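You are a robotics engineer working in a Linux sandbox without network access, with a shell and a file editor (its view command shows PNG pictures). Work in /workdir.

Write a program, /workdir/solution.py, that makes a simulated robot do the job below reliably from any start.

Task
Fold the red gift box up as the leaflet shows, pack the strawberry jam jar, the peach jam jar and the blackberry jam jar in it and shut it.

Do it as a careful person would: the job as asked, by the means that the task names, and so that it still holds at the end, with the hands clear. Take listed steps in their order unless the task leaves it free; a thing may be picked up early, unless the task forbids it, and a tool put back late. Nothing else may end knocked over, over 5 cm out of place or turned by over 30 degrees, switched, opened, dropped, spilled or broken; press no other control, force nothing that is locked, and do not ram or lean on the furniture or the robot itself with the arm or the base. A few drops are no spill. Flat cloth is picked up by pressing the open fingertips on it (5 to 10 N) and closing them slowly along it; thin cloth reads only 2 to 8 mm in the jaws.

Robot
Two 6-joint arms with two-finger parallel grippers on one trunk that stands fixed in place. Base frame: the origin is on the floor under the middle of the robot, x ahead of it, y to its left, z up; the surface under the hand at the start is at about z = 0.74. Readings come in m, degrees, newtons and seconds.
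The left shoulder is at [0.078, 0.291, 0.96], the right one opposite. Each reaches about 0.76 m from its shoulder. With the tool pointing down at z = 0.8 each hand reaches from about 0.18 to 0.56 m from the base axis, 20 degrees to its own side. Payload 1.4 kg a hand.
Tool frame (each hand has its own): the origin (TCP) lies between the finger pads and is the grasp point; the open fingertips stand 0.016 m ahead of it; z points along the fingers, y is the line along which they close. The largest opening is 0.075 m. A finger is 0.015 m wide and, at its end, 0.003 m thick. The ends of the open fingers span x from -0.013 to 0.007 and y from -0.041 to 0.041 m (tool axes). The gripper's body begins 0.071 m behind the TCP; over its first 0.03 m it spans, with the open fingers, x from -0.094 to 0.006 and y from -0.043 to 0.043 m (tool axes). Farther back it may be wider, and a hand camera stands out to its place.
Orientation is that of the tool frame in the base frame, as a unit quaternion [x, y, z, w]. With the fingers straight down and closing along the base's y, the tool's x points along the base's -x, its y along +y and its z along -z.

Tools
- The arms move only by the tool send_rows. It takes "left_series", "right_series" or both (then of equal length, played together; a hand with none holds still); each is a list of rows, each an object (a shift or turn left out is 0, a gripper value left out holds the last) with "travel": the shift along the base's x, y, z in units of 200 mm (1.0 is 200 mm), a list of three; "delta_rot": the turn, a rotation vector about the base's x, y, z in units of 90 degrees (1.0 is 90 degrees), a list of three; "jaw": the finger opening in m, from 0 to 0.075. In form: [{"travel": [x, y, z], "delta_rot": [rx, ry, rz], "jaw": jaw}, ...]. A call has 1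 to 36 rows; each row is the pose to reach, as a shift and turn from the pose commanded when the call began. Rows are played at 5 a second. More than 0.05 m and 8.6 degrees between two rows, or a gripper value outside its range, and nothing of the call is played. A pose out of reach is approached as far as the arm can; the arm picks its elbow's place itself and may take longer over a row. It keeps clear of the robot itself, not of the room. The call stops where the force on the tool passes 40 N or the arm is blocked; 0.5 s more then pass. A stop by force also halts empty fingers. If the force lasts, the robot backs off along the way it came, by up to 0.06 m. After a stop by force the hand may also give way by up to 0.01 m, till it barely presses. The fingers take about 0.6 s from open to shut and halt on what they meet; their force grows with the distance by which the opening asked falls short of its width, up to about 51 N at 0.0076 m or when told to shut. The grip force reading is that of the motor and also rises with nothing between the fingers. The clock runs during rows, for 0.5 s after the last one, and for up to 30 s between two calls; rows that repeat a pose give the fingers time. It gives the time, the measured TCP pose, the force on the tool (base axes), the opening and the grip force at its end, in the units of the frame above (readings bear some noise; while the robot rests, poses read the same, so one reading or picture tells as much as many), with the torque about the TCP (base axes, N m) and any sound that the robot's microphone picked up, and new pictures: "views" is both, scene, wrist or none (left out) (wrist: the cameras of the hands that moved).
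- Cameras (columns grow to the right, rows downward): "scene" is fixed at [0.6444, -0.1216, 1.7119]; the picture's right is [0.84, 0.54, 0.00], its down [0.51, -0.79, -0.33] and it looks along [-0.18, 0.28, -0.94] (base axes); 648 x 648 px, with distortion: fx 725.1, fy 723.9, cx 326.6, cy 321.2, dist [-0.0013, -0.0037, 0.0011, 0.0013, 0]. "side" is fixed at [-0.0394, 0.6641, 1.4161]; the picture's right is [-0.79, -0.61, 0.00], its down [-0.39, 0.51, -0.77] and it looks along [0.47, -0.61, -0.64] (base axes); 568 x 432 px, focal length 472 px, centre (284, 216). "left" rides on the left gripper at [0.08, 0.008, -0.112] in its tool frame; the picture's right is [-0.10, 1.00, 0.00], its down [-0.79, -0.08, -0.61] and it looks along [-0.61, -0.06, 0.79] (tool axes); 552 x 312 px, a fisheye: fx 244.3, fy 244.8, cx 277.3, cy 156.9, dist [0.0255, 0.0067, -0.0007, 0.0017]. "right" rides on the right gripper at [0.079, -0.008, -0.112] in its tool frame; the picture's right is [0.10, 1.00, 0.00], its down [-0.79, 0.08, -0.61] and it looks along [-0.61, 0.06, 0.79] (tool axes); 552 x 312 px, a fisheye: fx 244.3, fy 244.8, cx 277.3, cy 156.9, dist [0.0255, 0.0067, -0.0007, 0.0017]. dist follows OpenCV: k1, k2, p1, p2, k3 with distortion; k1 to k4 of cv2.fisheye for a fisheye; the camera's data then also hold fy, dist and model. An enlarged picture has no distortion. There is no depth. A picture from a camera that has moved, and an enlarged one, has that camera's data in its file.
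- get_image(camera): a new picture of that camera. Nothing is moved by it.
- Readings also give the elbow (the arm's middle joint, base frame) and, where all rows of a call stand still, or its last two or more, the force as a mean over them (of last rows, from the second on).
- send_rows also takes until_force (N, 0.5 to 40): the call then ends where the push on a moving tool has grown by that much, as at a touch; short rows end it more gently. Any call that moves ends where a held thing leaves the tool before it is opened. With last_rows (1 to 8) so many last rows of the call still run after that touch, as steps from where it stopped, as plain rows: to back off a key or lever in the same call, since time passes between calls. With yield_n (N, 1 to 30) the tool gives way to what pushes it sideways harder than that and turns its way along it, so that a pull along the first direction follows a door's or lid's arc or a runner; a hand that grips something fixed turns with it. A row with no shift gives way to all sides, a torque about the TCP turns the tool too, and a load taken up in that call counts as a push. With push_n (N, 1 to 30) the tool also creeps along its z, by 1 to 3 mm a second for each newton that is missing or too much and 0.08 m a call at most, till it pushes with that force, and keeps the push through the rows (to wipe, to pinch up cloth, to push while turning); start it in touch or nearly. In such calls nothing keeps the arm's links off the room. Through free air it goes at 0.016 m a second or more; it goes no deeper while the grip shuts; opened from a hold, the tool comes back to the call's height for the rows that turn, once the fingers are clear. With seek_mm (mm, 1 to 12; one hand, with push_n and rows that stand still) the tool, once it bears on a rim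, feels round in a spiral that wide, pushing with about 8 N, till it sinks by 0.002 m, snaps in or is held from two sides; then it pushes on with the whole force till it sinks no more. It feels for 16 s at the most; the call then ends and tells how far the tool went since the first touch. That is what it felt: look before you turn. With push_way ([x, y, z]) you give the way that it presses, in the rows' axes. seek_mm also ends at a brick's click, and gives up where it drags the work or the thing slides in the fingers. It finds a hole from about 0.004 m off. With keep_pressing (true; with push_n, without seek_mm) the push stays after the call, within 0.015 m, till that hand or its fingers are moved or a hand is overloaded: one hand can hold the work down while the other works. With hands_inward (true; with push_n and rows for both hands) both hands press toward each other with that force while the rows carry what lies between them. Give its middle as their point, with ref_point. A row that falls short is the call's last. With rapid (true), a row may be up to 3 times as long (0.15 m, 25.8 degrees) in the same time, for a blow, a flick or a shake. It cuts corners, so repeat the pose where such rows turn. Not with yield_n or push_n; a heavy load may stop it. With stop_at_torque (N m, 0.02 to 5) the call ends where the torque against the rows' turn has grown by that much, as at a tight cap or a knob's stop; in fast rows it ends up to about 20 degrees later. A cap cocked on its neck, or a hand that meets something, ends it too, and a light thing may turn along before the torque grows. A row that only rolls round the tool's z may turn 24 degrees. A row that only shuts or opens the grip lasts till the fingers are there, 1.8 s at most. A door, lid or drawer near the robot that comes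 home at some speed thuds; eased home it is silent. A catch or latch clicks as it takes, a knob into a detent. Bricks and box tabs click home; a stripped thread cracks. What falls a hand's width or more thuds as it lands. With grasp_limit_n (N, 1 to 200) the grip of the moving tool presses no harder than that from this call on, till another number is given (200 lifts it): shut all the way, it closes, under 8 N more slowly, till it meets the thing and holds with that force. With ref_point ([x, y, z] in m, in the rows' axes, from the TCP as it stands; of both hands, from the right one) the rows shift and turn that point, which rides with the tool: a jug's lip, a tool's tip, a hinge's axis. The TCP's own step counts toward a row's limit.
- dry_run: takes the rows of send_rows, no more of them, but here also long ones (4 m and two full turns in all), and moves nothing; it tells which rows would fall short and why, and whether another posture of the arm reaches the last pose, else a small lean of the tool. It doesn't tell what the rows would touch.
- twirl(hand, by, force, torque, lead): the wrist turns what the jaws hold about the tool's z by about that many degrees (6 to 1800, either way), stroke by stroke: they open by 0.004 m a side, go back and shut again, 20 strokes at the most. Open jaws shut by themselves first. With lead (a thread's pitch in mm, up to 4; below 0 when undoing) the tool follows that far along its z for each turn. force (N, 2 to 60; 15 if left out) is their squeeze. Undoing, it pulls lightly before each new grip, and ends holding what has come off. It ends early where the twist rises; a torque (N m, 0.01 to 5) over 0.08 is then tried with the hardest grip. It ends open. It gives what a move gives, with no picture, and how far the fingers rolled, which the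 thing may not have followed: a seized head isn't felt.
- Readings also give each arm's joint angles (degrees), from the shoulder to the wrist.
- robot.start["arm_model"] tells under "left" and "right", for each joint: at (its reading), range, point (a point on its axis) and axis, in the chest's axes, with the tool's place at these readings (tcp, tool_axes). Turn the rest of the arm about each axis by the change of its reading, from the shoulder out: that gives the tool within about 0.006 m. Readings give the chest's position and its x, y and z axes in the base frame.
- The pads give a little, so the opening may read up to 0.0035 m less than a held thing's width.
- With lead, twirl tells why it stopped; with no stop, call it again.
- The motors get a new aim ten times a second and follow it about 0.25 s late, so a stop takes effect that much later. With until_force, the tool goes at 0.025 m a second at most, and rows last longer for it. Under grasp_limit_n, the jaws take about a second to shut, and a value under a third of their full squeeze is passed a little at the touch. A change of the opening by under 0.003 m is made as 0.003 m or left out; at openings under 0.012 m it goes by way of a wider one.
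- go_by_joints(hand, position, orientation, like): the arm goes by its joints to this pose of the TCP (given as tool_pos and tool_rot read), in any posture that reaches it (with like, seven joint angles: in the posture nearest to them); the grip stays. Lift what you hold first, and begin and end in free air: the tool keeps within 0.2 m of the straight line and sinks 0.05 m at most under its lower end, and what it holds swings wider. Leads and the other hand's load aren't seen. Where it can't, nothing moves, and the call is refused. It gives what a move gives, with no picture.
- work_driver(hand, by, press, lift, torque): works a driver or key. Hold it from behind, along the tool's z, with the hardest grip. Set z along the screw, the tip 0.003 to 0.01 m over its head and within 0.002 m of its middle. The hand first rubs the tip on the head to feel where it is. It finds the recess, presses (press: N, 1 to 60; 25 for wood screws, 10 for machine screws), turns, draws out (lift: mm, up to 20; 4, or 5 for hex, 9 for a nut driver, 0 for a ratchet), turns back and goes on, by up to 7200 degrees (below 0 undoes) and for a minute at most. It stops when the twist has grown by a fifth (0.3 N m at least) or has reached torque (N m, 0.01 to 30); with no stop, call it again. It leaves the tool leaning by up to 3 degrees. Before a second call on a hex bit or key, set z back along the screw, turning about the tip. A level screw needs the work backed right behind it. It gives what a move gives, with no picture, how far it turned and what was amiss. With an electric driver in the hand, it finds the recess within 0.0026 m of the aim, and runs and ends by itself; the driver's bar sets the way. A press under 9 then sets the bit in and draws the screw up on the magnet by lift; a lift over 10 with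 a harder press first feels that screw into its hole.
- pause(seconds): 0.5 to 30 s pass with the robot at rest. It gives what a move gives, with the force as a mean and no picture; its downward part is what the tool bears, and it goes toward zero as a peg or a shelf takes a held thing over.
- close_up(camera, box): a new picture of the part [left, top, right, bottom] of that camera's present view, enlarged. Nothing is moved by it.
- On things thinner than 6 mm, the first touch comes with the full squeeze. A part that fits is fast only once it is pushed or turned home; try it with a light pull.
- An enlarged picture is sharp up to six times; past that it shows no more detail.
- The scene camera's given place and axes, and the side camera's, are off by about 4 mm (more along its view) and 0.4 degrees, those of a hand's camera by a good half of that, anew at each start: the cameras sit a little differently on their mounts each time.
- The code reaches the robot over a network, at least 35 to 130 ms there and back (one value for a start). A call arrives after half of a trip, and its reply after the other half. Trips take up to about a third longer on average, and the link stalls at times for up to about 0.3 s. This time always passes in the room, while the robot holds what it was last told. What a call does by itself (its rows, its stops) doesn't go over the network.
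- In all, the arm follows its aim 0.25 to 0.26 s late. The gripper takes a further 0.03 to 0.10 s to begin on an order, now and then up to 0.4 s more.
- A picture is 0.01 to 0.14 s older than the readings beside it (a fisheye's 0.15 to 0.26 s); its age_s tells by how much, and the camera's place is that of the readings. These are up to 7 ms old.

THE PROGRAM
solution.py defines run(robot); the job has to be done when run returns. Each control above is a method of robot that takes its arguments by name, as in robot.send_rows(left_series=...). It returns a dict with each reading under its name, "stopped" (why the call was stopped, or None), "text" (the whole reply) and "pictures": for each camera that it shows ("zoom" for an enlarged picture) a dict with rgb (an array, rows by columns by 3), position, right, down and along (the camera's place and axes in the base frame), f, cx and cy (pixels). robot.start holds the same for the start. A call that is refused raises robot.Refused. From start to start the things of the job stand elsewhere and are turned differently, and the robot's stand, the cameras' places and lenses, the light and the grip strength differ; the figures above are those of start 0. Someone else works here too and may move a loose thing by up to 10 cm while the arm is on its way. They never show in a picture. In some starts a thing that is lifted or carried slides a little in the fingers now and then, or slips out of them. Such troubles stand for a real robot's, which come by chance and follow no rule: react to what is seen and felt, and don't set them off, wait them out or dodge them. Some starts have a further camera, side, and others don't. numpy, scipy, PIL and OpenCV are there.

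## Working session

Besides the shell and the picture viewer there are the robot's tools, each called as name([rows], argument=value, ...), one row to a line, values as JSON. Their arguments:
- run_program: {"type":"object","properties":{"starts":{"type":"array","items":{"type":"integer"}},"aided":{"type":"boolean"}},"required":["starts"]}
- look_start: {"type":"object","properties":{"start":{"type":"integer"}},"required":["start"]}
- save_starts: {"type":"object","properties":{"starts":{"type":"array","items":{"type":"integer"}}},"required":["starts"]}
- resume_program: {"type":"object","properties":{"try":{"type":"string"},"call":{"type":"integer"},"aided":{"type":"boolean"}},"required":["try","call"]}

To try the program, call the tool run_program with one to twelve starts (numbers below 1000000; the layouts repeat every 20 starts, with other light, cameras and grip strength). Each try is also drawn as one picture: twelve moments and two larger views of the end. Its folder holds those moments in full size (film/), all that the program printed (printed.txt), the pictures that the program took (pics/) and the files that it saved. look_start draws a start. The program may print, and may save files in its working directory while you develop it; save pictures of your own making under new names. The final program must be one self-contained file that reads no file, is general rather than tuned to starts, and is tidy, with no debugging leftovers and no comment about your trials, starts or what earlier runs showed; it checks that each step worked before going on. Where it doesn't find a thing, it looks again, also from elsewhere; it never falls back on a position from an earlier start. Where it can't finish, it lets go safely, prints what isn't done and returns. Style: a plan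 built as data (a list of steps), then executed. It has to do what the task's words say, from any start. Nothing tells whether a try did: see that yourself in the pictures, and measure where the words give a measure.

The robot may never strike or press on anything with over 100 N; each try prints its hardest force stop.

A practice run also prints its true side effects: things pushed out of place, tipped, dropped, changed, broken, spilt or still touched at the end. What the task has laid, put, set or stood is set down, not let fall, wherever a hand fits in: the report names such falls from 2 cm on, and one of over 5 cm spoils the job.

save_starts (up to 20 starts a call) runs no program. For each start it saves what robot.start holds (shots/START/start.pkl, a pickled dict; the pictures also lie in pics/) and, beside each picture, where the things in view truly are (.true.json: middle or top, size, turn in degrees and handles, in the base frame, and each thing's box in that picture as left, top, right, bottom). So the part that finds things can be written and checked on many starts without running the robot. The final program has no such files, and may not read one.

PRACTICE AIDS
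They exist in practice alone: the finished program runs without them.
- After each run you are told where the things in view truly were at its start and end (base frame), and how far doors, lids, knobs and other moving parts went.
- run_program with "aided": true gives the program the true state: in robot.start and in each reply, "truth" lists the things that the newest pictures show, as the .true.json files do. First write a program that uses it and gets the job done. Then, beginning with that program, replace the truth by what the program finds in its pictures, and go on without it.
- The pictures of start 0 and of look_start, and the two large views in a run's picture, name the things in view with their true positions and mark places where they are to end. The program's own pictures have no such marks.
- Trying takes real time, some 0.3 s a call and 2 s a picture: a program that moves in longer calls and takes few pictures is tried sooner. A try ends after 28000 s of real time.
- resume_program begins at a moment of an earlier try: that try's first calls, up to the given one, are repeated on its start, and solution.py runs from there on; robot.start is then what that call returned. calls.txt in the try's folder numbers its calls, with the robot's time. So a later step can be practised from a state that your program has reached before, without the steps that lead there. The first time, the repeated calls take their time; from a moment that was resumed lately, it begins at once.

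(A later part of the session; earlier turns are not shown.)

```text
start 203: the program ran to its end; ended at 1065 s after 548 calls; force stops 0; side effects: none; picture: runs/093_start203/film.png
truly, at the start (base frame, m): red gift box middle [0.404, 0.246, 0.741], turned -96.0 degrees; strawberry jam jar middle [0.33, -0.213, 0.761], turned -90.0 degrees; red gift box inside top [0.408, 0.246, 0.743], turned -96.0 degrees; peach jam jar middle [0.405, -0.214, 0.761], turned -90.0 degrees; blackberry jam jar middle [0.48, -0.215, 0.761], turned -90.0 degrees; red gift box right front ear middle [0.319, 0.147, 0.741], turned to -0.0 degrees (shut 90.0, open 0.0); red gift box right outer wall middle [0.391, 0.127, 0.741], turned to -0.0 degrees (shut 90.0, open 0.0); red gift box right wall top middle [0.387, 0.095, 0.741], turned to -0.0 degrees (shut 90.0, open 0.0); red gift box front wall middle [0.329, 0.254, 0.741], turned to 0.0 degrees (shut 90.0, open 0.0); red gift box right inner wall middle [0.384, 0.064, 0.741], turned to -0.0 degrees (shut 90.0, open 0.0); red gift box right back ear middle [0.466, 0.131, 0.741], turned to 0.0 degrees (shut 90.0, open 0.0); red gift box back wall middle [0.479, 0.238, 0.741], turned to -0.0 degrees (shut 90.0, open 0.0); red gift box right lid wing middle [0.541, 0.13, 0.741], turned to 0.0 degrees (shut 90.0, open 0.0); red gift box left front ear middle [0.342, 0.361, 0.741], turned to -0.0 degrees (shut 90.0, open 0.0); red gift box left outer wall middle [0.417, 0.366, 0.741], turned to -0.0 degrees (shut 90.0, open 0.0); red gift box lid middle [0.552, 0.23, 0.741], turned to -0.0 degrees (shut 90.0, open 0.0)
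truly, at the end (base frame, m): red gift box middle [0.409, 0.14, 0.741], turned -77.0 degrees; strawberry jam jar middle [0.419, 0.095, 0.76], turned -35.0 degrees; red gift box inside top [0.413, 0.141, 0.743], turned -77.0 degrees; peach jam jar middle [0.409, 0.14, 0.76], turned -33.0 degrees; blackberry jam jar middle [0.398, 0.186, 0.76], turned -33.0 degrees; red gift box left wall top middle [0.389, 0.226, 0.8], turned to 81.5 degrees (shut 90.0, open 0.0); red gift box left front ear middle [0.362, 0.219, 0.769], turned to 89.4 degrees (shut 90.0, open 0.0); red gift box left outer wall middle [0.388, 0.229, 0.771], turned to 89.6 degrees (shut 90.0, open 0.0); red gift box left inner wall middle [0.389, 0.222, 0.772], turned to 97.8 degrees (shut 90.0, open 0.0); red gift box left lid wing middle [0.392, 0.218, 0.776], turned to 90.2 degrees (shut 90.0, open 0.0); red gift box left back ear middle [0.414, 0.231, 0.768], turned to 89.4 degrees (shut 90.0, open 0.0); tasting jar tray middle [0.405, -0.214, 0.746], turned -90.0 degrees
truly, parts that move: red gift box right front ear turns from 90 (shut) to 0 (open) degrees: -0 at the start, -45.3 to 172 on the way, 89.4 at the end; red gift box right outer wall turns from 90 (shut) to 0 (open) degrees: -0 at the start, -0.1 to 90.6 on the way, 89.6 at the end; red gift box right wall top turns from 90 (shut) to 0 (open) degrees: -0 at the start, -2 to 98.8 on the way, 82.2 at the end; red gift box front wall turns from 90 (shut) to 0 (open) degrees: 0 at the start, -0.1 to 154.4 on the way, 89.1 at the end; red gift box right inner wall turns from 90 (shut) to 0 (open) degrees: -0 at the start, -0 to 111.7 on the way, 97 at the end; red gift box right back ear turns from 90 (shut) to 0 (open) degrees: 0 at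 the start, -4.2 to 166.9 on the way, 89.4 at the end; red gift box back wall turns from 90 (shut) to 0 (open) degrees: -0 at the start, -0.2 to 137.9 on the way, 91.3 at the end; red gift box right lid wing turns from 90 (shut) to 0 (open) degrees: 0 at the start, 0 to 172 on the way, 90.9 at the end
finished

start 204: the program ran to its end; ended at 1018 s after 554 calls; force stops 0; side effects: none; picture: runs/093_start204/film.png
truly, at the start (base frame, m): red gift box middle [0.374, 0.302, 0.741], turned -106.0 degrees; strawberry jam jar middle [0.367, -0.11, 0.761], turned -78.0 degrees; red gift box inside top [0.378, 0.301, 0.743], turned -106.0 degrees; peach jam jar middle [0.44, -0.095, 0.761], turned -78.0 degrees; blackberry jam jar middle [0.514, -0.08, 0.761], turned -78.0 degrees; red gift box front wall middle [0.301, 0.322, 0.741], turned to 0.0 degrees (shut 90.0, open 0.0); red gift box back wall middle [0.447, 0.281, 0.741], turned to -0.0 degrees (shut 90.0, open 0.0); red gift box right outer wall middle [0.342, 0.186, 0.741], turned to -0.0 degrees (shut 90.0, open 0.0); red gift box right front ear middle [0.274, 0.218, 0.741], turned to -0.0 degrees (shut 90.0, open 0.0); red gift box right back ear middle [0.416, 0.178, 0.741], turned to 0.0 degrees (shut 90.0, open 0.0); red gift box right wall top middle [0.333, 0.155, 0.741], turned to -0.0 degrees (shut 90.0, open 0.0); red gift box left outer wall middle [0.406, 0.417, 0.741], turned to -0.0 degrees (shut 90.0, open 0.0); red gift box left front ear middle [0.331, 0.425, 0.741], turned to -0.0 degrees (shut 90.0, open 0.0); red gift box left back ear middle [0.474, 0.385, 0.741], turned to 0.0 degrees (shut 90.0, open 0.0); red gift box lid middle [0.518, 0.262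, 0.741], turned to -0.0 degrees (shut 90.0, open 0.0); red gift box right inner wall middle [0.324, 0.125, 0.741], turned to -0.0 degrees (shut 90.0, open 0.0)
truly, at the end (base frame, m): red gift box middle [0.417, 0.157, 0.741], turned -76.0 degrees; strawberry jam jar middle [0.429, 0.113, 0.76], turned -20.0 degrees; red gift box inside top [0.421, 0.158, 0.743], turned -76.0 degrees; peach jam jar middle [0.415, 0.157, 0.76], turned -19.0 degrees; blackberry jam jar middle [0.406, 0.203, 0.76], turned -19.0 degrees; red gift box left wall top middle [0.395, 0.242, 0.8], turned to 80.9 degrees (shut 90.0, open 0.0); red gift box left front ear middle [0.369, 0.235, 0.769], turned to 89.4 degrees (shut 90.0, open 0.0); red gift box left outer wall middle [0.394, 0.245, 0.771], turned to 89.6 degrees (shut 90.0, open 0.0); red gift box left inner wall middle [0.396, 0.238, 0.772], turned to 98.3 degrees (shut 90.0, open 0.0); red gift box left lid wing middle [0.399, 0.235, 0.776], turned to 90.1 degrees (shut 90.0, open 0.0); red gift box left back ear middle [0.42, 0.248, 0.768], turned to 89.4 degrees (shut 90.0, open 0.0)
truly, parts that move: red gift box front wall turns from 90 (shut) to 0 (open) degrees: 0 at the start, 0 to 152.2 on the way, 89.1 at the end; red gift box back wall turns from 90 (shut) to 0 (open) degrees: -0 at the start, -0.1 to 138.8 on the way, 91.3 at the end; red gift box right outer wall turns from 90 (shut) to 0 (open) degrees: -0 at the start, -0.2 to 90.5 on the way, 89.6 at the end; red gift box right front ear turns from 90 (shut) to 0 (open) degrees: -0 at the start, -36.6 to 172 on the way, 89.4 at the end; red gift box right back ear turns from 90 (shut) to 0 (open) degrees: 0 at the start, -5.2 to 165.1 on the way, 89.4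 at the end; red gift box right wall top turns from 90 (shut) to 0 (open) degrees: -0 at the start, -1.5 to 99.4 on the way, 82.3 at the end; red gift box left outer wall turns from 90 (shut) to 0 (open) degrees: -0 at the start, -0.2 to 90.5 on the way, 89.6 at the end; red gift box left front ear turns from 90 (shut) to 0 (open) degrees: -0 at the start, -36.6 to 172 on the way, 89.4 at the end
finished

start 205: the program ran to its end; ended at 976 s after 529 calls; force stops 0; side effects: none; picture: runs/093_start205/film.png
truly, at the start (base frame, m): red gift box middle [0.366, 0.132, 0.741], turned -64.0 degrees; strawberry jam jar middle [0.297, -0.133, 0.761], turned -98.0 degrees; red gift box inside top [0.37, 0.133, 0.743], turned -64.0 degrees; peach jam jar middle [0.371, -0.143, 0.761], turned -98.0 degrees; blackberry jam jar middle [0.445, -0.153, 0.761], turned -98.0 degrees; red gift box front wall middle [0.298, 0.099, 0.741], turned to 0.0 degrees (shut 90.0, open 0.0); tasting jar tray middle [0.371, -0.143, 0.746], turned -98.0 degrees; red gift box left front ear middle [0.253, 0.197, 0.741], turned to -0.0 degrees (shut 90.0, open 0.0); red gift box right front ear middle [0.346, 0.003, 0.741], turned to -0.0 degrees (shut 90.0, open 0.0); red gift box left outer wall middle [0.314, 0.24, 0.741], turned to -0.0 degrees (shut 90.0, open 0.0); red gift box back wall middle [0.434, 0.164, 0.741], turned to -0.0 degrees (shut 90.0, open 0.0); red gift box right outer wall middle [0.418, 0.023, 0.741], turned to -0.0 degrees (shut 90.0, open 0.0); red gift box left wall top middle [0.3, 0.269, 0.741], turned to -0.0 degrees (shut 90.0, open 0.0); red gift box right inner wall middle [0.446, -0.034, 0.741], turned to -0.0 degrees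 (shut 90.0, open 0.0); red gift box right wall top middle [0.432, -0.006, 0.741], turned to -0.0 degrees (shut 90.0, open 0.0); red gift box left back ear middle [0.386, 0.261, 0.741], turned to 0.0 degrees (shut 90.0, open 0.0)
truly, at the end (base frame, m): red gift box middle [0.408, 0.142, 0.741], turned -80.0 degrees; strawberry jam jar middle [0.417, 0.093, 0.76], turned -46.0 degrees; red gift box inside top [0.412, 0.143, 0.743], turned -80.0 degrees; peach jam jar middle [0.413, 0.142, 0.76], turned -44.0 degrees; blackberry jam jar middle [0.401, 0.189, 0.76], turned -44.0 degrees; red gift box left wall top middle [0.393, 0.229, 0.8], turned to 83.2 degrees (shut 90.0, open 0.0); red gift box left front ear middle [0.367, 0.224, 0.769], turned to 89.4 degrees (shut 90.0, open 0.0); red gift box left outer wall middle [0.393, 0.232, 0.771], turned to 89.6 degrees (shut 90.0, open 0.0); red gift box left inner wall middle [0.394, 0.225, 0.772], turned to 96.0 degrees (shut 90.0, open 0.0); red gift box left lid wing middle [0.396, 0.221, 0.776], turned to 90.0 degrees (shut 90.0, open 0.0); red gift box left back ear middle [0.419, 0.233, 0.768], turned to 89.4 degrees (shut 90.0, open 0.0); washing basket middle [0.6, -0.41, 0.79], turned -90.0 degrees
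truly, parts that move: red gift box front wall turns from 90 (shut) to 0 (open) degrees: 0 at the start, 0 to 152.2 on the way, 89.1 at the end; red gift box left front ear turns from 90 (shut) to 0 (open) degrees: -0 at the start, -37.7 to 172 on the way, 89.4 at the end; red gift box right front ear turns from 90 (shut) to 0 (open) degrees: -0 at the start, -37.7 to 172 on the way, 89.4 at the end; red gift box left outer wall turns from 90 (shut) to 0 (open) degrees: -0 at the start, -0.2 to 90.7 on the way, 89.6 at the end; red gift box back wall turns from 90 (shut) to 0 (open) degrees: -0 at the start, -0.1 to 138.9 on the way, 91.3 at the end; red gift box right outer wall turns from 90 (shut) to 0 (open) degrees: -0 at the start, -0.2 to 90.6 on the way, 89.6 at the end; red gift box left wall top turns from 90 (shut) to 0 (open) degrees: -0 at the start, -1.7 to 97.8 on the way, 83.2 at the end; red gift box right inner wall turns from 90 (shut) to 0 (open) degrees: -0 at the start, -0 to 118.9 on the way, 98 at the end
finished

start 206: the program ran to its end; ended at 979 s after 527 calls; force stops 0; side effects: none; picture: runs/093_start206/film.png
truly, at the start (base frame, m): red gift box middle [0.411, 0.183, 0.741], turned -36.0 degrees; strawberry jam jar middle [0.396, -0.1, 0.761], turned -83.0 degrees; red gift box inside top [0.413, 0.186, 0.743], turned -36.0 degrees; peach jam jar middle [0.47, -0.091, 0.761], turned -83.0 degrees; blackberry jam jar middle [0.545, -0.083, 0.761], turned -83.0 degrees; red gift box left front ear middle [0.28, 0.187, 0.741], turned to -0.0 degrees (shut 90.0, open 0.0); red gift box front wall middle [0.366, 0.122, 0.741], turned to 0.0 degrees (shut 90.0, open 0.0); red gift box left outer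 wall middle [0.314, 0.254, 0.741], turned to -0.0 degrees (shut 90.0, open 0.0); red gift box left wall top middle [0.288, 0.273, 0.741], turned to -0.0 degrees (shut 90.0, open 0.0); red gift box left inner wall middle [0.263, 0.292, 0.741], turned to -0.0 degrees (shut 90.0, open 0.0); red gift box right front ear middle [0.453, 0.059, 0.741], turned to -0.0 degrees (shut 90.0, open 0.0); red gift box left back ear middle [0.368, 0.306, 0.741], turned to 0.0 degrees (shut 90.0, open 0.0); red gift box back wall middle [0.456, 0.244, 0.741], turned to -0.0 degrees (shut 90.0, open 0.0); red gift box right outer wall middle [0.507, 0.111, 0.741], turned to -0.0 degrees (shut 90.0, open 0.0); red gift box right wall top middle [0.533, 0.092, 0.741], turned to -0.0 degrees (shut 90.0, open 0.0); red gift box right back ear middle [0.541, 0.178, 0.741], turned to 0.0 degrees (shut 90.0, open 0.0)
truly, at the end (base frame, m): red gift box middle [0.404, 0.143, 0.741], turned -81.0 degrees; strawberry jam jar middle [0.413, 0.095, 0.76], turned -31.0 degrees; red gift box inside top [0.408, 0.143, 0.743], turned -81.0 degrees; peach jam jar middle [0.405, 0.143, 0.76], turned -31.0 degrees; blackberry jam jar middle [0.399, 0.189, 0.76], turned -29.0 degrees; red gift box left wall top middle [0.391, 0.229, 0.8], turned to 81.6 degrees (shut 90.0, open 0.0); red gift box left front ear middle [0.364, 0.225, 0.769], turned to 89.4 degrees (shut 90.0, open 0.0); red gift box left outer wall middle [0.39, 0.233, 0.771], turned to 89.6 degrees (shut 90.0, open 0.0); red gift box left inner wall middle [0.391, 0.226, 0.772], turned to 97.6 degrees (shut 90.0, open 0.0); red gift box left lid wing middle [0.393, 0.221, 0.776], turned to 90.3 degrees (shut 90.0, open 0.0); red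 gift box left back ear middle [0.416, 0.233, 0.768], turned to 89.4 degrees (shut 90.0, open 0.0)
truly, parts that move: red gift box left front ear turns from 90 (shut) to 0 (open) degrees: -0 at the start, -40.1 to 172 on the way, 89.4 at the end; red gift box front wall turns from 90 (shut) to 0 (open) degrees: 0 at the start, 0 to 152.9 on the way, 89.1 at the end; red gift box left outer wall turns from 90 (shut) to 0 (open) degrees: -0 at the start, -0.6 to 90.7 on the way, 89.6 at the end; red gift box left wall top turns from 90 (shut) to 0 (open) degrees: -0 at the start, -1.4 to 98.9 on the way, 81.6 at the end; red gift box left inner wall turns from 90 (shut) to 0 (open) degrees: -0 at the start, -0 to 110.3 on the way, 97.6 at the end; red gift box right front ear turns from 90 (shut) to 0 (open) degrees: -0 at the start, -40.1 to 172 on the way, 89.4 at the end; red gift box left back ear turns from 90 (shut) to 0 (open) degrees: 0 at the start, -1.3 to 168.2 on the way, 89.4 at the end; red gift box back wall turns from 90 (shut) to 0 (open) degrees: -0 at the start, -0.1 to 137.8 on the way, 91.3 at the end
finished

start 207: the program ran to its end; ended at 1031 s after 551 calls; force stops 0; side effects: none; picture: runs/093_start207/film.png
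truly, at the start (base frame, m): red gift box middle [0.313, 0.168, 0.741], turned -142.0 degrees; strawberry jam jar middle [0.318, -0.261, 0.761], turned -91.0 degrees; red gift box inside top [0.315, 0.165, 0.743], turned -142.0 degrees; peach jam jar middle [0.393, -0.263, 0.761], turned -91.0 degrees; blackberry jam jar middle [0.468, -0.264, 0.761], turned -91.0 degrees; red gift box back wall middle [0.359, 0.108, 0.741], turned to -0.0 degrees (shut 90.0, open 0.0); red gift box right back ear middle [0.273, 0.044, 0.741], turned to 0.0 degrees (shut 90.0, open 0.0); tasting jar tray middle [0.393, -0.263, 0.746], turned -91.0 degrees; red gift box right outer wall middle [0.218, 0.095, 0.741], turned to -0.0 degrees (shut 90.0, open 0.0); red gift box lid middle [0.404, 0.05, 0.741], turned to -0.0 degrees (shut 90.0, open 0.0); red gift box right lid wing middle [0.325, -0.011, 0.741], turned to 0.0 degrees (shut 90.0, open 0.0); red gift box right wall top middle [0.192, 0.075, 0.741], turned to -0.0 degrees (shut 90.0, open 0.0); red gift box front wall middle [0.267, 0.227, 0.741], turned to 0.0 degrees (shut 90.0, open 0.0); red gift box right front ear middle [0.183, 0.161, 0.741], turned to -0.0 degrees (shut 90.0, open 0.0); red gift box right inner wall middle [0.168, 0.056, 0.741], turned to -0.0 degrees (shut 90.0, open 0.0); red gift box left back ear middle [0.443, 0.175, 0.741], turned to 0.0 degrees (shut 90.0, open 0.0)
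truly, at the end (base frame, m): red gift box middle [0.408, 0.152, 0.741], turned -78.0 degrees; strawberry jam jar middle [0.417, 0.105, 0.76], turned -37.0 degrees; red gift box inside top [0.412, 0.153, 0.743], turned -78.0 degrees; peach jam jar middle [0.407, 0.151, 0.76], turned -36.0 degrees; blackberry jam jar middle [0.395, 0.199, 0.76], turned -36.0 degrees; red gift box left wall top middle [0.389, 0.237, 0.8], turned to 81.5 degrees (shut 90.0, open 0.0); tasting jar tray middle [0.393, -0.263, 0.746], turned -91.0 degrees; red gift box left front ear middle [0.363, 0.232, 0.769], turned to 89.4 degrees (shut 90.0, open 0.0); red gift box left outer wall middle [0.389, 0.241, 0.771], turned to 89.6 degrees (shut 90.0, open 0.0); red gift box left inner wall middle [0.39, 0.234, 0.772], turned to 97.7 degrees (shut 90.0, open 0.0); red gift box left lid wing middle [0.393, 0.229, 0.776], turned to 90.9 degrees (shut 90.0, open 0.0); red gift box left back ear middle [0.415, 0.243, 0.768], turned to 89.4 degrees (shut 90.0, open 0.0); washing basket middle [0.6, -0.51, 0.79], turned -90.0 degrees; green t-shirt middle [0.603, -0.501, 0.776], its own corners (two of the hem, then the upper outer ends) [[0.524, -0.505, 0.745], [0.596, -0.497, 0.745], [0.652, -0.599, 0.745], [0.548, -0.424, 0.745]], the middle of its top edge [0.687, -0.524, 0.749], 20% lying open
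truly, parts that move: red gift box back wall turns from 90 (shut) to 0 (open) degrees: -0 at the start, -0.1 to 138.9 on the way, 91.3 at the end; red gift box right back ear turns from 90 (shut) to 0 (open) degrees: 0 at the start, -5.2 to 164.1 on the way, 89.4 at the end; red gift box right outer wall turns from 90 (shut) to 0 (open) degrees: -0 at the start, -0.2 to 90.6 on the way, 89.6 at the end; red gift box lid turns from 90 (shut) to 0 (open) degrees: -0 at the start, -0 to 91.5 on the way, 91.5 at the end; red gift box right lid wing turns from 90 (shut) to 0 (open) degrees: 0 at the start, 0 to 172 on the way, 92.8 at the end; red gift box right wall top turns from 90 (shut) to 0 (open) degrees: -0 at the start, -2.3 to 99 on the way, 80.9 at the end; red gift box front wall turns from 90 (shut) to 0 (open) degrees: 0 at the start, 0 to 151.7 on the way, 89.1 at the end; red gift box right front ear turns from 90 (shut) to 0 (open) degrees: -0 at the start, -34.9 to 172 on the way, 89.4 at the end
finished

start 208: the program ran to its end; ended at 1009 s after 532 calls; force stops 0; side effects: none; picture: runs/093_start208/film.png
truly, at the start (base frame, m): red gift box middle [0.329, 0.254, 0.741], turned -86.0 degrees; strawberry jam jar middle [0.373, -0.076, 0.761], turned -91.0 degrees; red gift box inside top [0.333, 0.254, 0.743], turned -86.0 degrees; peach jam jar middle [0.448, -0.077, 0.761], turned -91.0 degrees; blackberry jam jar middle [0.523, -0.079, 0.761], turned -91.0 degrees; red gift box front wall middle [0.254, 0.248, 0.741], turned to 0.0 degrees (shut 90.0, open 0.0); tasting jar tray middle [0.448, -0.077, 0.746], turned -91.0 degrees; red gift box back wall middle [0.404, 0.259, 0.741], turned to -0.0 degrees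 (shut 90.0, open 0.0); red gift box right inner wall middle [0.341, 0.07, 0.741], turned to -0.0 degrees (shut 90.0, open 0.0); red gift box left front ear middle [0.247, 0.356, 0.741], turned to -0.0 degrees (shut 90.0, open 0.0); red gift box left outer wall middle [0.32, 0.373, 0.741], turned to -0.0 degrees (shut 90.0, open 0.0); red gift box right front ear middle [0.262, 0.141, 0.741], turned to -0.0 degrees (shut 90.0, open 0.0); red gift box right outer wall middle [0.337, 0.134, 0.741], turned to -0.0 degrees (shut 90.0, open 0.0); red gift box left back ear middle [0.395, 0.366, 0.741], turned to 0.0 degrees (shut 90.0, open 0.0); red gift box right wall top middle [0.339, 0.102, 0.741], turned to -0.0 degrees (shut 90.0, open 0.0); red gift box right back ear middle [0.41, 0.151, 0.741], turned to 0.0 degrees (shut 90.0, open 0.0)
truly, at the end (base frame, m): red gift box middle [0.418, 0.15, 0.741], turned -80.0 degrees; strawberry jam jar middle [0.424, 0.102, 0.76], turned -38.0 degrees; red gift box inside top [0.422, 0.15, 0.743], turned -80.0 degrees; peach jam jar middle [0.417, 0.152, 0.76], turned -36.0 degrees; red gift box left wall top middle [0.404, 0.236, 0.8], turned to 81.2 degrees (shut 90.0, open 0.0); red gift box left front ear middle [0.377, 0.232, 0.769], turned to 89.4 degrees (shut 90.0, open 0.0); red gift box left outer wall middle [0.403, 0.24, 0.771], turned to 89.6 degrees (shut 90.0, open 0.0); red gift box left inner wall middle [0.404, 0.233, 0.772], turned to 98.0 degrees (shut 90.0, open 0.0); red gift box left lid wing middle [0.407, 0.228, 0.776], turned to 90.0 degrees (shut 90.0, open 0.0); red gift box left back ear middle [0.429, 0.24, 0.768], turned to 89.4 degrees (shut 90.0, open 0.0)
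truly, parts that move: red gift box front wall turns from 90 (shut) to 0 (open) degrees: 0 at the start, -0.1 to 151.7 on the way, 89.1 at the end; red gift box back wall turns from 90 (shut) to 0 (open) degrees: -0 at the start, -0.1 to 138.3 on the way, 91.3 at the end; red gift box right inner wall turns from 90 (shut) to 0 (open) degrees: -0 at the start, -0 to 111.2 on the way, 97.1 at the end; red gift box left front ear turns from 90 (shut) to 0 (open) degrees: -0 at the start, -36.2 to 172 on the way, 89.4 at the end; red gift box left outer wall turns from 90 (shut) to 0 (open) degrees: -0 at the start, -0.2 to 90.7 on the way, 89.6 at the end; red gift box right front ear turns from 90 (shut) to 0 (open) degrees: -0 at the start, -36.2 to 172 on the way, 89.4 at the end; red gift box right outer wall turns from 90 (shut) to 0 (open) degrees: -0 at the start, -0.2 to 90.5 on the way, 89.6 at the end; red gift box left back ear turns from 90 (shut) to 0 (open) degrees: 0 at the start, -1.1 to 168.2 on the way, 89.4 at the end
finished

start 209: the program ran to its end; ended at 1042 s after 545 calls; force stops 0; side effects: none; picture: runs/093_start209/film.png
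truly, at the start (base frame, m): red gift box middle [0.36, 0.082, 0.741], turned -97.0 degrees; strawberry jam jar middle [0.297, -0.247, 0.761], turned -89.0 degrees; red gift box inside top [0.364, 0.081, 0.743], turned -97.0 degrees; peach jam jar middle [0.372, -0.246, 0.761], turned -89.0 degrees; blackberry jam jar middle [0.447, -0.246, 0.761], turned -89.0 degrees; tasting jar tray middle [0.372, -0.246, 0.746], turned -89.0 degrees; red gift box right inner wall middle [0.338, -0.101, 0.741], turned to -0.0 degrees (shut 90.0, open 0.0); red gift box front wall middle [0.285, 0.091, 0.741], turned to 0.0 degrees (shut 90.0, open 0.0); red gift box right front ear middle [0.274, -0.016, 0.741], turned to -0.0 degrees (shut 90.0, open 0.0); red gift box right wall top middle [0.341, -0.069, 0.741], turned to -0.0 degrees (shut 90.0, open 0.0); red gift box right outer wall middle [0.345, -0.037, 0.741], turned to -0.0 degrees (shut 90.0, open 0.0); red gift box left front ear middle [0.3, 0.198, 0.741], turned to -0.0 degrees (shut 90.0, open 0.0); red gift box right back ear middle [0.42, -0.034, 0.741], turned to 0.0 degrees (shut 90.0, open 0.0); red gift box back wall middle [0.435, 0.073, 0.741], turned to -0.0 degrees (shut 90.0, open 0.0); red gift box left outer wall middle [0.375, 0.201, 0.741], turned to -0.0 degrees (shut 90.0, open 0.0); red gift box right lid wing middle [0.496, -0.036, 0.741], turned to 0.0 degrees (shut 90.0, open 0.0)
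truly, at the end (base frame, m): red gift box middle [0.41, 0.145, 0.741], turned -80.0 degrees; strawberry jam jar middle [0.418, 0.097, 0.76], turned -37.0 degrees; red gift box inside top [0.414, 0.146, 0.743], turned -80.0 degrees; peach jam jar middle [0.41, 0.143, 0.76], turned -36.0 degrees; blackberry jam jar middle [0.4, 0.191, 0.76], turned -37.0 degrees; red gift box left wall top middle [0.395, 0.232, 0.8], turned to 81.2 degrees (shut 90.0, open 0.0); red gift box left front ear middle [0.369, 0.227, 0.769], turned to 89.4 degrees (shut 90.0, open 0.0); tasting jar tray middle [0.372, -0.246, 0.746], turned -89.0 degrees; red gift box left outer wall middle [0.395, 0.235, 0.771], turned to 89.6 degrees (shut 90.0, open 0.0); red gift box left inner wall middle [0.396, 0.228, 0.772], turned to 98.0 degrees (shut 90.0, open 0.0); red gift box left lid wing middle [0.398, 0.224, 0.776], turned to 89.5 degrees (shut 90.0, open 0.0); red gift box left back ear middle [0.421, 0.236, 0.768], turned to 89.4 degrees (shut 90.0, open 0.0); washing basket middle [0.6, -0.51, 0.79], turned -90.0 degrees; green t-shirt middle [0.603, -0.501, 0.776], its own corners (two of the hem, then the upper outer ends) [[0.524, -0.505, 0.745], [0.596, -0.497, 0.745], [0.652, -0.599, 0.745], [0.548, -0.424, 0.745]], the middle of its top edge [0.687, -0.524, 0.749], 20% lying open
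truly, parts that move: red gift box right inner wall turns from 90 (shut) to 0 (open) degrees: -0 at the start, -0 to 117.1 on the way, 98 at the end; red gift box front wall turns from 90 (shut) to 0 (open) degrees: 0 at the start, 0 to 152.4 on the way, 89.1 at the end; red gift box right front ear turns from 90 (shut) to 0 (open) degrees: -0 at the start, -38.7 to 172 on the way, 89.4 at the end; red gift box right wall top turns from 90 (shut) to 0 (open) degrees: -0 at the start, -4.4 to 99.1 on the way, 81.2 at the end; red gift box right outer wall turns from 90 (shut) to 0 (open) degrees: -0 at the start, -0.2 to 90.6 on the way, 89.6 at the end; red gift box left front ear turns from 90 (shut) to 0 (open) degrees: -0 at the start, -38.7 to 172 on the way, 89.4 at the end; red gift box right back ear turns from 90 (shut) to 0 (open) degrees: 0 at the start, -5.2 to 163.3 on the way, 89.4 at the end; red gift box back wall turns from 90 (shut) to 0 (open) degrees: -0 at the start, -0.1 to 138.8 on the way, 91.3 at the end
finished

start 210: the program ran to its end; ended at 1052 s after 541 calls; force stops 0; side effects: none; picture: runs/093_start210/film.png
truly, at the start (base frame, m): red gift box middle [0.349, 0.135, 0.741], turned -94.0 degrees; strawberry jam jar middle [0.284, -0.252, 0.761], turned -77.0 degrees; red gift box inside top [0.353, 0.135, 0.743], turned -94.0 degrees; peach jam jar middle [0.357, -0.235, 0.761], turned -77.0 degrees; blackberry jam jar middle [0.43, -0.218, 0.761], turned -77.0 degrees; tasting jar tray middle [0.357, -0.235, 0.746], turned -77.0 degrees; red gift box front wall middle [0.274, 0.14, 0.741], turned to 0.0 degrees (shut 90.0, open 0.0); red gift box right front ear middle [0.268, 0.033, 0.741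], turned to -0.0 degrees (shut 90.0, open 0.0); red gift box right outer wall middle [0.341, 0.015, 0.741], turned to -0.0 degrees (shut 90.0, open 0.0); red gift box back wall middle [0.425, 0.13, 0.741], turned to -0.0 degrees (shut 90.0, open 0.0); red gift box right wall top middle [0.338, -0.017, 0.741], turned to -0.0 degrees (shut 90.0, open 0.0); red gift box left front ear middle [0.283, 0.247, 0.741], turned to -0.0 degrees (shut 90.0, open 0.0); red gift box right back ear middle [0.415, 0.022, 0.741], turned to 0.0 degrees (shut 90.0, open 0.0); red gift box left outer wall middle [0.358, 0.255, 0.741], turned to -0.0 degrees (shut 90.0, open 0.0); red gift box right inner wall middle [0.336, -0.049, 0.741], turned to -0.0 degrees (shut 90.0, open 0.0); red gift box left back ear middle [0.43, 0.237, 0.741], turned to 0.0 degrees (shut 90.0, open 0.0)
truly, at the end (base frame, m): red gift box middle [0.414, 0.161, 0.741], turned -81.0 degrees; strawberry jam jar middle [0.42, 0.114, 0.76], turned -40.0 degrees; red gift box inside top [0.418, 0.162, 0.743], turned -81.0 degrees; peach jam jar middle [0.414, 0.161, 0.76], turned -24.0 degrees; red gift box left wall top middle [0.4, 0.248, 0.8], turned to 80.6 degrees (shut 90.0, open 0.0); red gift box left front ear middle [0.374, 0.244, 0.769], turned to 89.4 degrees (shut 90.0, open 0.0); red gift box left outer wall middle [0.4, 0.251, 0.771], turned to 89.6 degrees (shut 90.0, open 0.0); red gift box left inner wall middle [0.401, 0.244, 0.772], turned to 98.6 degrees (shut 90.0, open 0.0); red gift box left lid wing middle [0.403, 0.24, 0.776], turned to 89.7 degrees (shut 90.0, open 0.0); tasting jar tray middle [0.357, -0.235, 0.746], turned -77.0 degrees; red gift box left back ear middle [0.426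, 0.252, 0.768], turned to 89.4 degrees (shut 90.0, open 0.0); washing basket middle [0.6, -0.51, 0.79], turned -90.0 degrees; green t-shirt middle [0.603, -0.501, 0.776], its own corners (two of the hem, then the upper outer ends) [[0.524, -0.505, 0.745], [0.596, -0.497, 0.745], [0.652, -0.599, 0.745], [0.548, -0.424, 0.745]], the middle of its top edge [0.687, -0.524, 0.749], 20% lying open
truly, parts that move: red gift box front wall turns from 90 (shut) to 0 (open) degrees: 0 at the start, -0.1 to 152.5 on the way, 89.1 at the end; red gift box right front ear turns from 90 (shut) to 0 (open) degrees: -0 at the start, -39.1 to 172 on the way, 89.4 at the end; red gift box right outer wall turns from 90 (shut) to 0 (open) degrees: -0 at the start, -0.2 to 90.6 on the way, 89.6 at the end; red gift box back wall turns from 90 (shut) to 0 (open) degrees: -0 at the start, -0.1 to 138.7 on the way, 91.3 at the end; red gift box right wall top turns from 90 (shut) to 0 (open) degrees: -0 at the start, -2 to 99.1 on the way, 81.2 at the end; red gift box left front ear turns from 90 (shut) to 0 (open) degrees: -0 at the start, -39.1 to 172 on the way, 89.4 at the end; red gift box right back ear turns from 90 (shut) to 0 (open) degrees: 0 at the start, -4.9 to 167.3 on the way, 89.4 at the end; red gift box left outer wall turns from 90 (shut) to 0 (open) degrees: -0 at the start, -0.2 to 90.7 on the way, 89.6 at the end
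finished

start 211: the program ran to its end; ended at 1012 s after 548 calls; force stops 0; side effects: none; picture: runs/093_start211/film.png
truly, at the start (base frame, m): red gift box middle [0.285, 0.156, 0.741], turned -94.0 degrees; strawberry jam jar middle [0.234, -0.225, 0.761], turned -99.0 degrees; red gift box inside top [0.289, 0.156, 0.743], turned -94.0 degrees; peach jam jar middle [0.308, -0.237, 0.761], turned -99.0 degrees; blackberry jam jar middle [0.382, -0.249, 0.761], turned -99.0 degrees; red gift box right back ear middle [0.35, 0.043, 0.741], turned to 0.0 degrees (shut 90.0, open 0.0); red gift box right outer wall middle [0.276, 0.036, 0.741], turned to -0.0 degrees (shut 90.0, open 0.0); tasting jar tray middle [0.308, -0.237, 0.746], turned -99.0 degrees; red gift box back wall middle [0.36, 0.15, 0.741], turned to -0.0 degrees (shut 90.0, open 0.0); red gift box right wall top middle [0.273, 0.004, 0.741], turned to -0.0 degrees (shut 90.0, open 0.0); red gift box right lid wing middle [0.426, 0.045, 0.741], turned to 0.0 degrees (shut 90.0, open 0.0); red gift box lid middle [0.434, 0.145, 0.741], turned to -0.0 degrees (shut 90.0, open 0.0); red gift box right inner wall middle [0.271, -0.027, 0.741], turned to -0.0 degrees (shut 90.0, open 0.0); red gift box right front ear middle [0.203, 0.054, 0.741], turned to -0.0 degrees (shut 90.0, open 0.0); red gift box front wall middle [0.21, 0.162, 0.741], turned to 0.0 degrees (shut 90.0, open 0.0); red gift box left back ear middle [0.366, 0.258, 0.741], turned to 0.0 degrees (shut 90.0, open 0.0)
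truly, at the end (base frame, m): red gift box middle [0.415, 0.128, 0.741], turned -77.0 degrees; blackberry jam jar middle [0.406, 0.175, 0.76], turned -42.0 degrees; washing basket middle [0.55, -0.51, 0.79], turned -90.0 degrees; green t-shirt middle [0.553, -0.501, 0.776], its own corners (two of the hem, then the upper outer ends) [[0.474, -0.505, 0.745], [0.546, -0.497, 0.745], [0.602, -0.599, 0.745], [0.498, -0.424, 0.745]], the middle of its top edge [0.637, -0.524, 0.749], 20% lying open; tasting jar tray middle [0.308, -0.237, 0.746], turned -99.0 degrees; red gift box left wall top middle [0.395, 0.214, 0.8], turned to 83.7 degrees (shut 90.0, open 0.0); red gift box left front ear middle [0.369, 0.208, 0.769], turned to 89.4 degrees (shut 90.0, open 0.0); red gift box left outer wall middle [0.394, 0.217, 0.771], turned to 89.5 degrees (shut 90.0, open 0.0); red gift box left inner wall middle [0.396, 0.21, 0.772], turned to 95.5 degrees (shut 90.0, open 0.0); red gift box left lid wing middle [0.399, 0.205, 0.776], turned to 92.9 degrees (shut 90.0, open 0.0); red gift box left back ear middle [0.42, 0.219, 0.768], turned to 89.4 degrees (shut 90.0, open 0.0)
truly, parts that move: red gift box right back ear turns from 90 (shut) to 0 (open) degrees: 0 at the start, -4.6 to 162.5 on the way, 89.4 at the end; red gift box right outer wall turns from 90 (shut) to 0 (open) degrees: -0 at the start, -0.2 to 90.5 on the way, 89.6 at the end; red gift box back wall turns from 90 (shut) to 0 (open) degrees: -0 at the start, -0.1 to 138.2 on the way, 91.3 at the end; red gift box right wall top turns from 90 (shut) to 0 (open) degrees: -0 at the start, -1.6 to 98.8 on the way, 82.6 at the end; red gift box right lid wing turns from 90 (shut) to 0 (open) degrees: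 0 at the start, -0.9 to 172 on the way, 92.2 at the end; red gift box lid turns from 90 (shut) to 0 (open) degrees: -0 at the start, -0.1 to 91.5 on the way, 91.5 at the end; red gift box right inner wall turns from 90 (shut) to 0 (open) degrees: -0 at the start, -0 to 110 on the way, 96.6 at the end; red gift box right front ear turns from 90 (shut) to 0 (open) degrees: -0 at the start, -38.9 to 172 on the way, 89.4 at the end
finished
```

```bash
cd /workdir; grep -n "^##\|TROUBLE\|UNFIN\|click" runs/093_start202/log.txt | head -100; wc -l src/*.py
```

```text
1:## 0 find the blank and the jars False
9:## 0 calibrate the right arm [435. 172. -67.]
10:## 0 calibrate the left arm [435. 172. -67.]
12:## 1 move the box to where the hands can work on it [435. 172. -67.]
39:## 1 lift the front wall off the table [382. 221.  -5.]
58:## 1 fold the front wall up [382. 220.  -5.]
72:## 2 move the box to where the hands can work on it [385. 221.  -5.]
77:## 2 lift the tuck flap off the table [384. 162. -24.]
98:## 2 fold the back wall up [385. 163. -24.]
113:## 3 move the box to where the hands can work on it [385. 163. -23.]
118:## 3 lift the right side flap off the table [382. 223. -89.]
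135:## 3 lift the left side flap off the table [383. 219. -89.]
153:## 3 fold the right back ear in [384. 222. -89.]
165:## 3 fold the right front ear in [384. 222. -89.]
171:## 3 crease the right side flap [384. 222. -89.]
185:## 4 move the box to where the hands can work on it [384. 223. -88.]
191:## 4 fold the left back ear in [391. 202. -89.]
205:## 4 fold the left front ear in [393. 202. -89.]
213:## 4 crease the left side flap [394. 201. -89.]
229:## 5 roll the left side wall in and lock it [395. 200. -90.]
253:   !! {'heard': 'click'}
261:## 5 roll the right side wall in and lock it [388. 201. -89.]
267:TROUBLE the inner wall does not roll over build_side/roll_side/expect
273:UNFINISHED {'front': 89, 'tuck': 19, 'back': 89, 'lid': 3, 'innerR': 45, 'innerL': 96, 'back earR': 86, 'front earR': 92, 'outerR': 31, 'topR': 29, 'back earL': 90, 'front earL': 90, 'outerL': 91, 'topL': 84}
275:## 5 roll the right side wall in and lock it [394. 215. -89.]
311:TROUBLE the tab did not click build_side/lock_side/expect
317:UNFINISHED {'front': 90, 'tuck': 19, 'back': 89, 'lid': 2, 'innerR': 57, 'innerL': 96, 'back earR': 87, 'front earR': 93, 'outerR': 52, 'topR': 47, 'back earL': 90, 'front earL': 90, 'outerL': 91, 'topL': 84}
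319:## 5 roll the right side wall in and lock it [392. 217. -90.]
346:TROUBLE right hand out of reach, approached as far as the arm can build_side/lock_side/move/move/play/play
352:UNFINISHED {'front': 91, 'tuck': 19, 'back': 89, 'lid': 2, 'innerR': 56, 'innerL': 96, 'back earR': 87, 'front earR': 93, 'outerR': 52, 'topR': 49, 'back earL': 90, 'front earL': 90, 'outerL': 91, 'topL': 84}
354:## 5 move the box to where the hands can work on it [392. 220. -90.]
362:TROUBLE the right fingers shut to 0.0 mm bring/take/pinch/expect
365:UNFINISHED {'front': 90, 'tuck': 19, 'back': 90, 'lid': 2, 'innerR': 55, 'innerL': 96, 'back earR': 87, 'front earR': 93, 'outerR': 47, 'topR': 54, 'back earL': 90, 'front earL': 90, 'outerL': 91, 'topL': 84}
367:## 5 move the box to where the hands can work on it [386. 233. -88.]
378:## 5 roll the right side wall in and lock it [385. 189. -88.]
411:TROUBLE the tab did not click build_side/lock_side/expect
418:## 5 move the box to where the hands can work on it [386. 184. -86.]
433:## 5 see that the side walls hold [394.  83. -90.]
435:TROUBLE a side wall has come open again check_sides/expect
439:UNFINISHED {'front': 89, 'tuck': 19, 'back': 89, 'lid': 2, 'innerR': 55, 'innerL': 96, 'back earR': 90, 'front earR': 90, 'outerR': 52, 'topR': 55, 'back earL': 90, 'front earL': 90, 'outerL': 90, 'topL': 84}
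441:## 5 move the box to where the hands can work on it [394.  83. -89.]
450:TROUBLE the right fingers shut to 0.0 mm bring/take/pinch/expect
453:UNFINISHED {'front': 90, 'tuck': 19, 'back': 89, 'lid': 2, 'innerR': 53, 'innerL': 96, 'back earR': 90, 'front earR': 90, 'outerR': 49, 'topR': 59, 'back earL': 90, 'front earL': 90, 'outerL': 89, 'topL': 84}
455:## 5 move the box to where the hands can work on it [391.  94. -88.]
464:TROUBLE the right fingers shut to 0.0 mm bring/take/pinch/expect
467:UNFINISHED {'front': 87, 'tuck': 19, 'back': 89, 'lid': 2, 'innerR': 45, 'innerL': 96, 'back earR': 90, 'front earR': 90, 'outerR': 50, 'topR': 64, 'back earL': 90, 'front earL': 90, 'outerL': 89, 'topL': 84}
469:## 5 move the box to where the hands can work on it [387.  99. -87.]
475:TROUBLE the right fingers shut to 0.0 mm bring/take/pinch/expect
478:UNFINISHED {'front': 90, 'tuck': 19, 'back': 89, 'lid': 1, 'innerR': 40, 'innerL': 96, 'back earR': 90, 'front earR': 90, 'outerR': 48, 'topR': 70, 'back earL': 90, 'front earL': 90, 'outerL': 89, 'topL': 84}
   115 src/a_geometry.py
   225 src/b_arm.py
   100 src/c_box.py
   275 src/d_vision.py
   156 src/e_rig.py
   111 src/f_room.py
   289 src/g_job.py
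   172 src/h_survey.py
   234 src/i_walls.py
   202 src/j_sides.py
   252 src/k_pack.py
   145 src/y_plan.py
  2276 total
```

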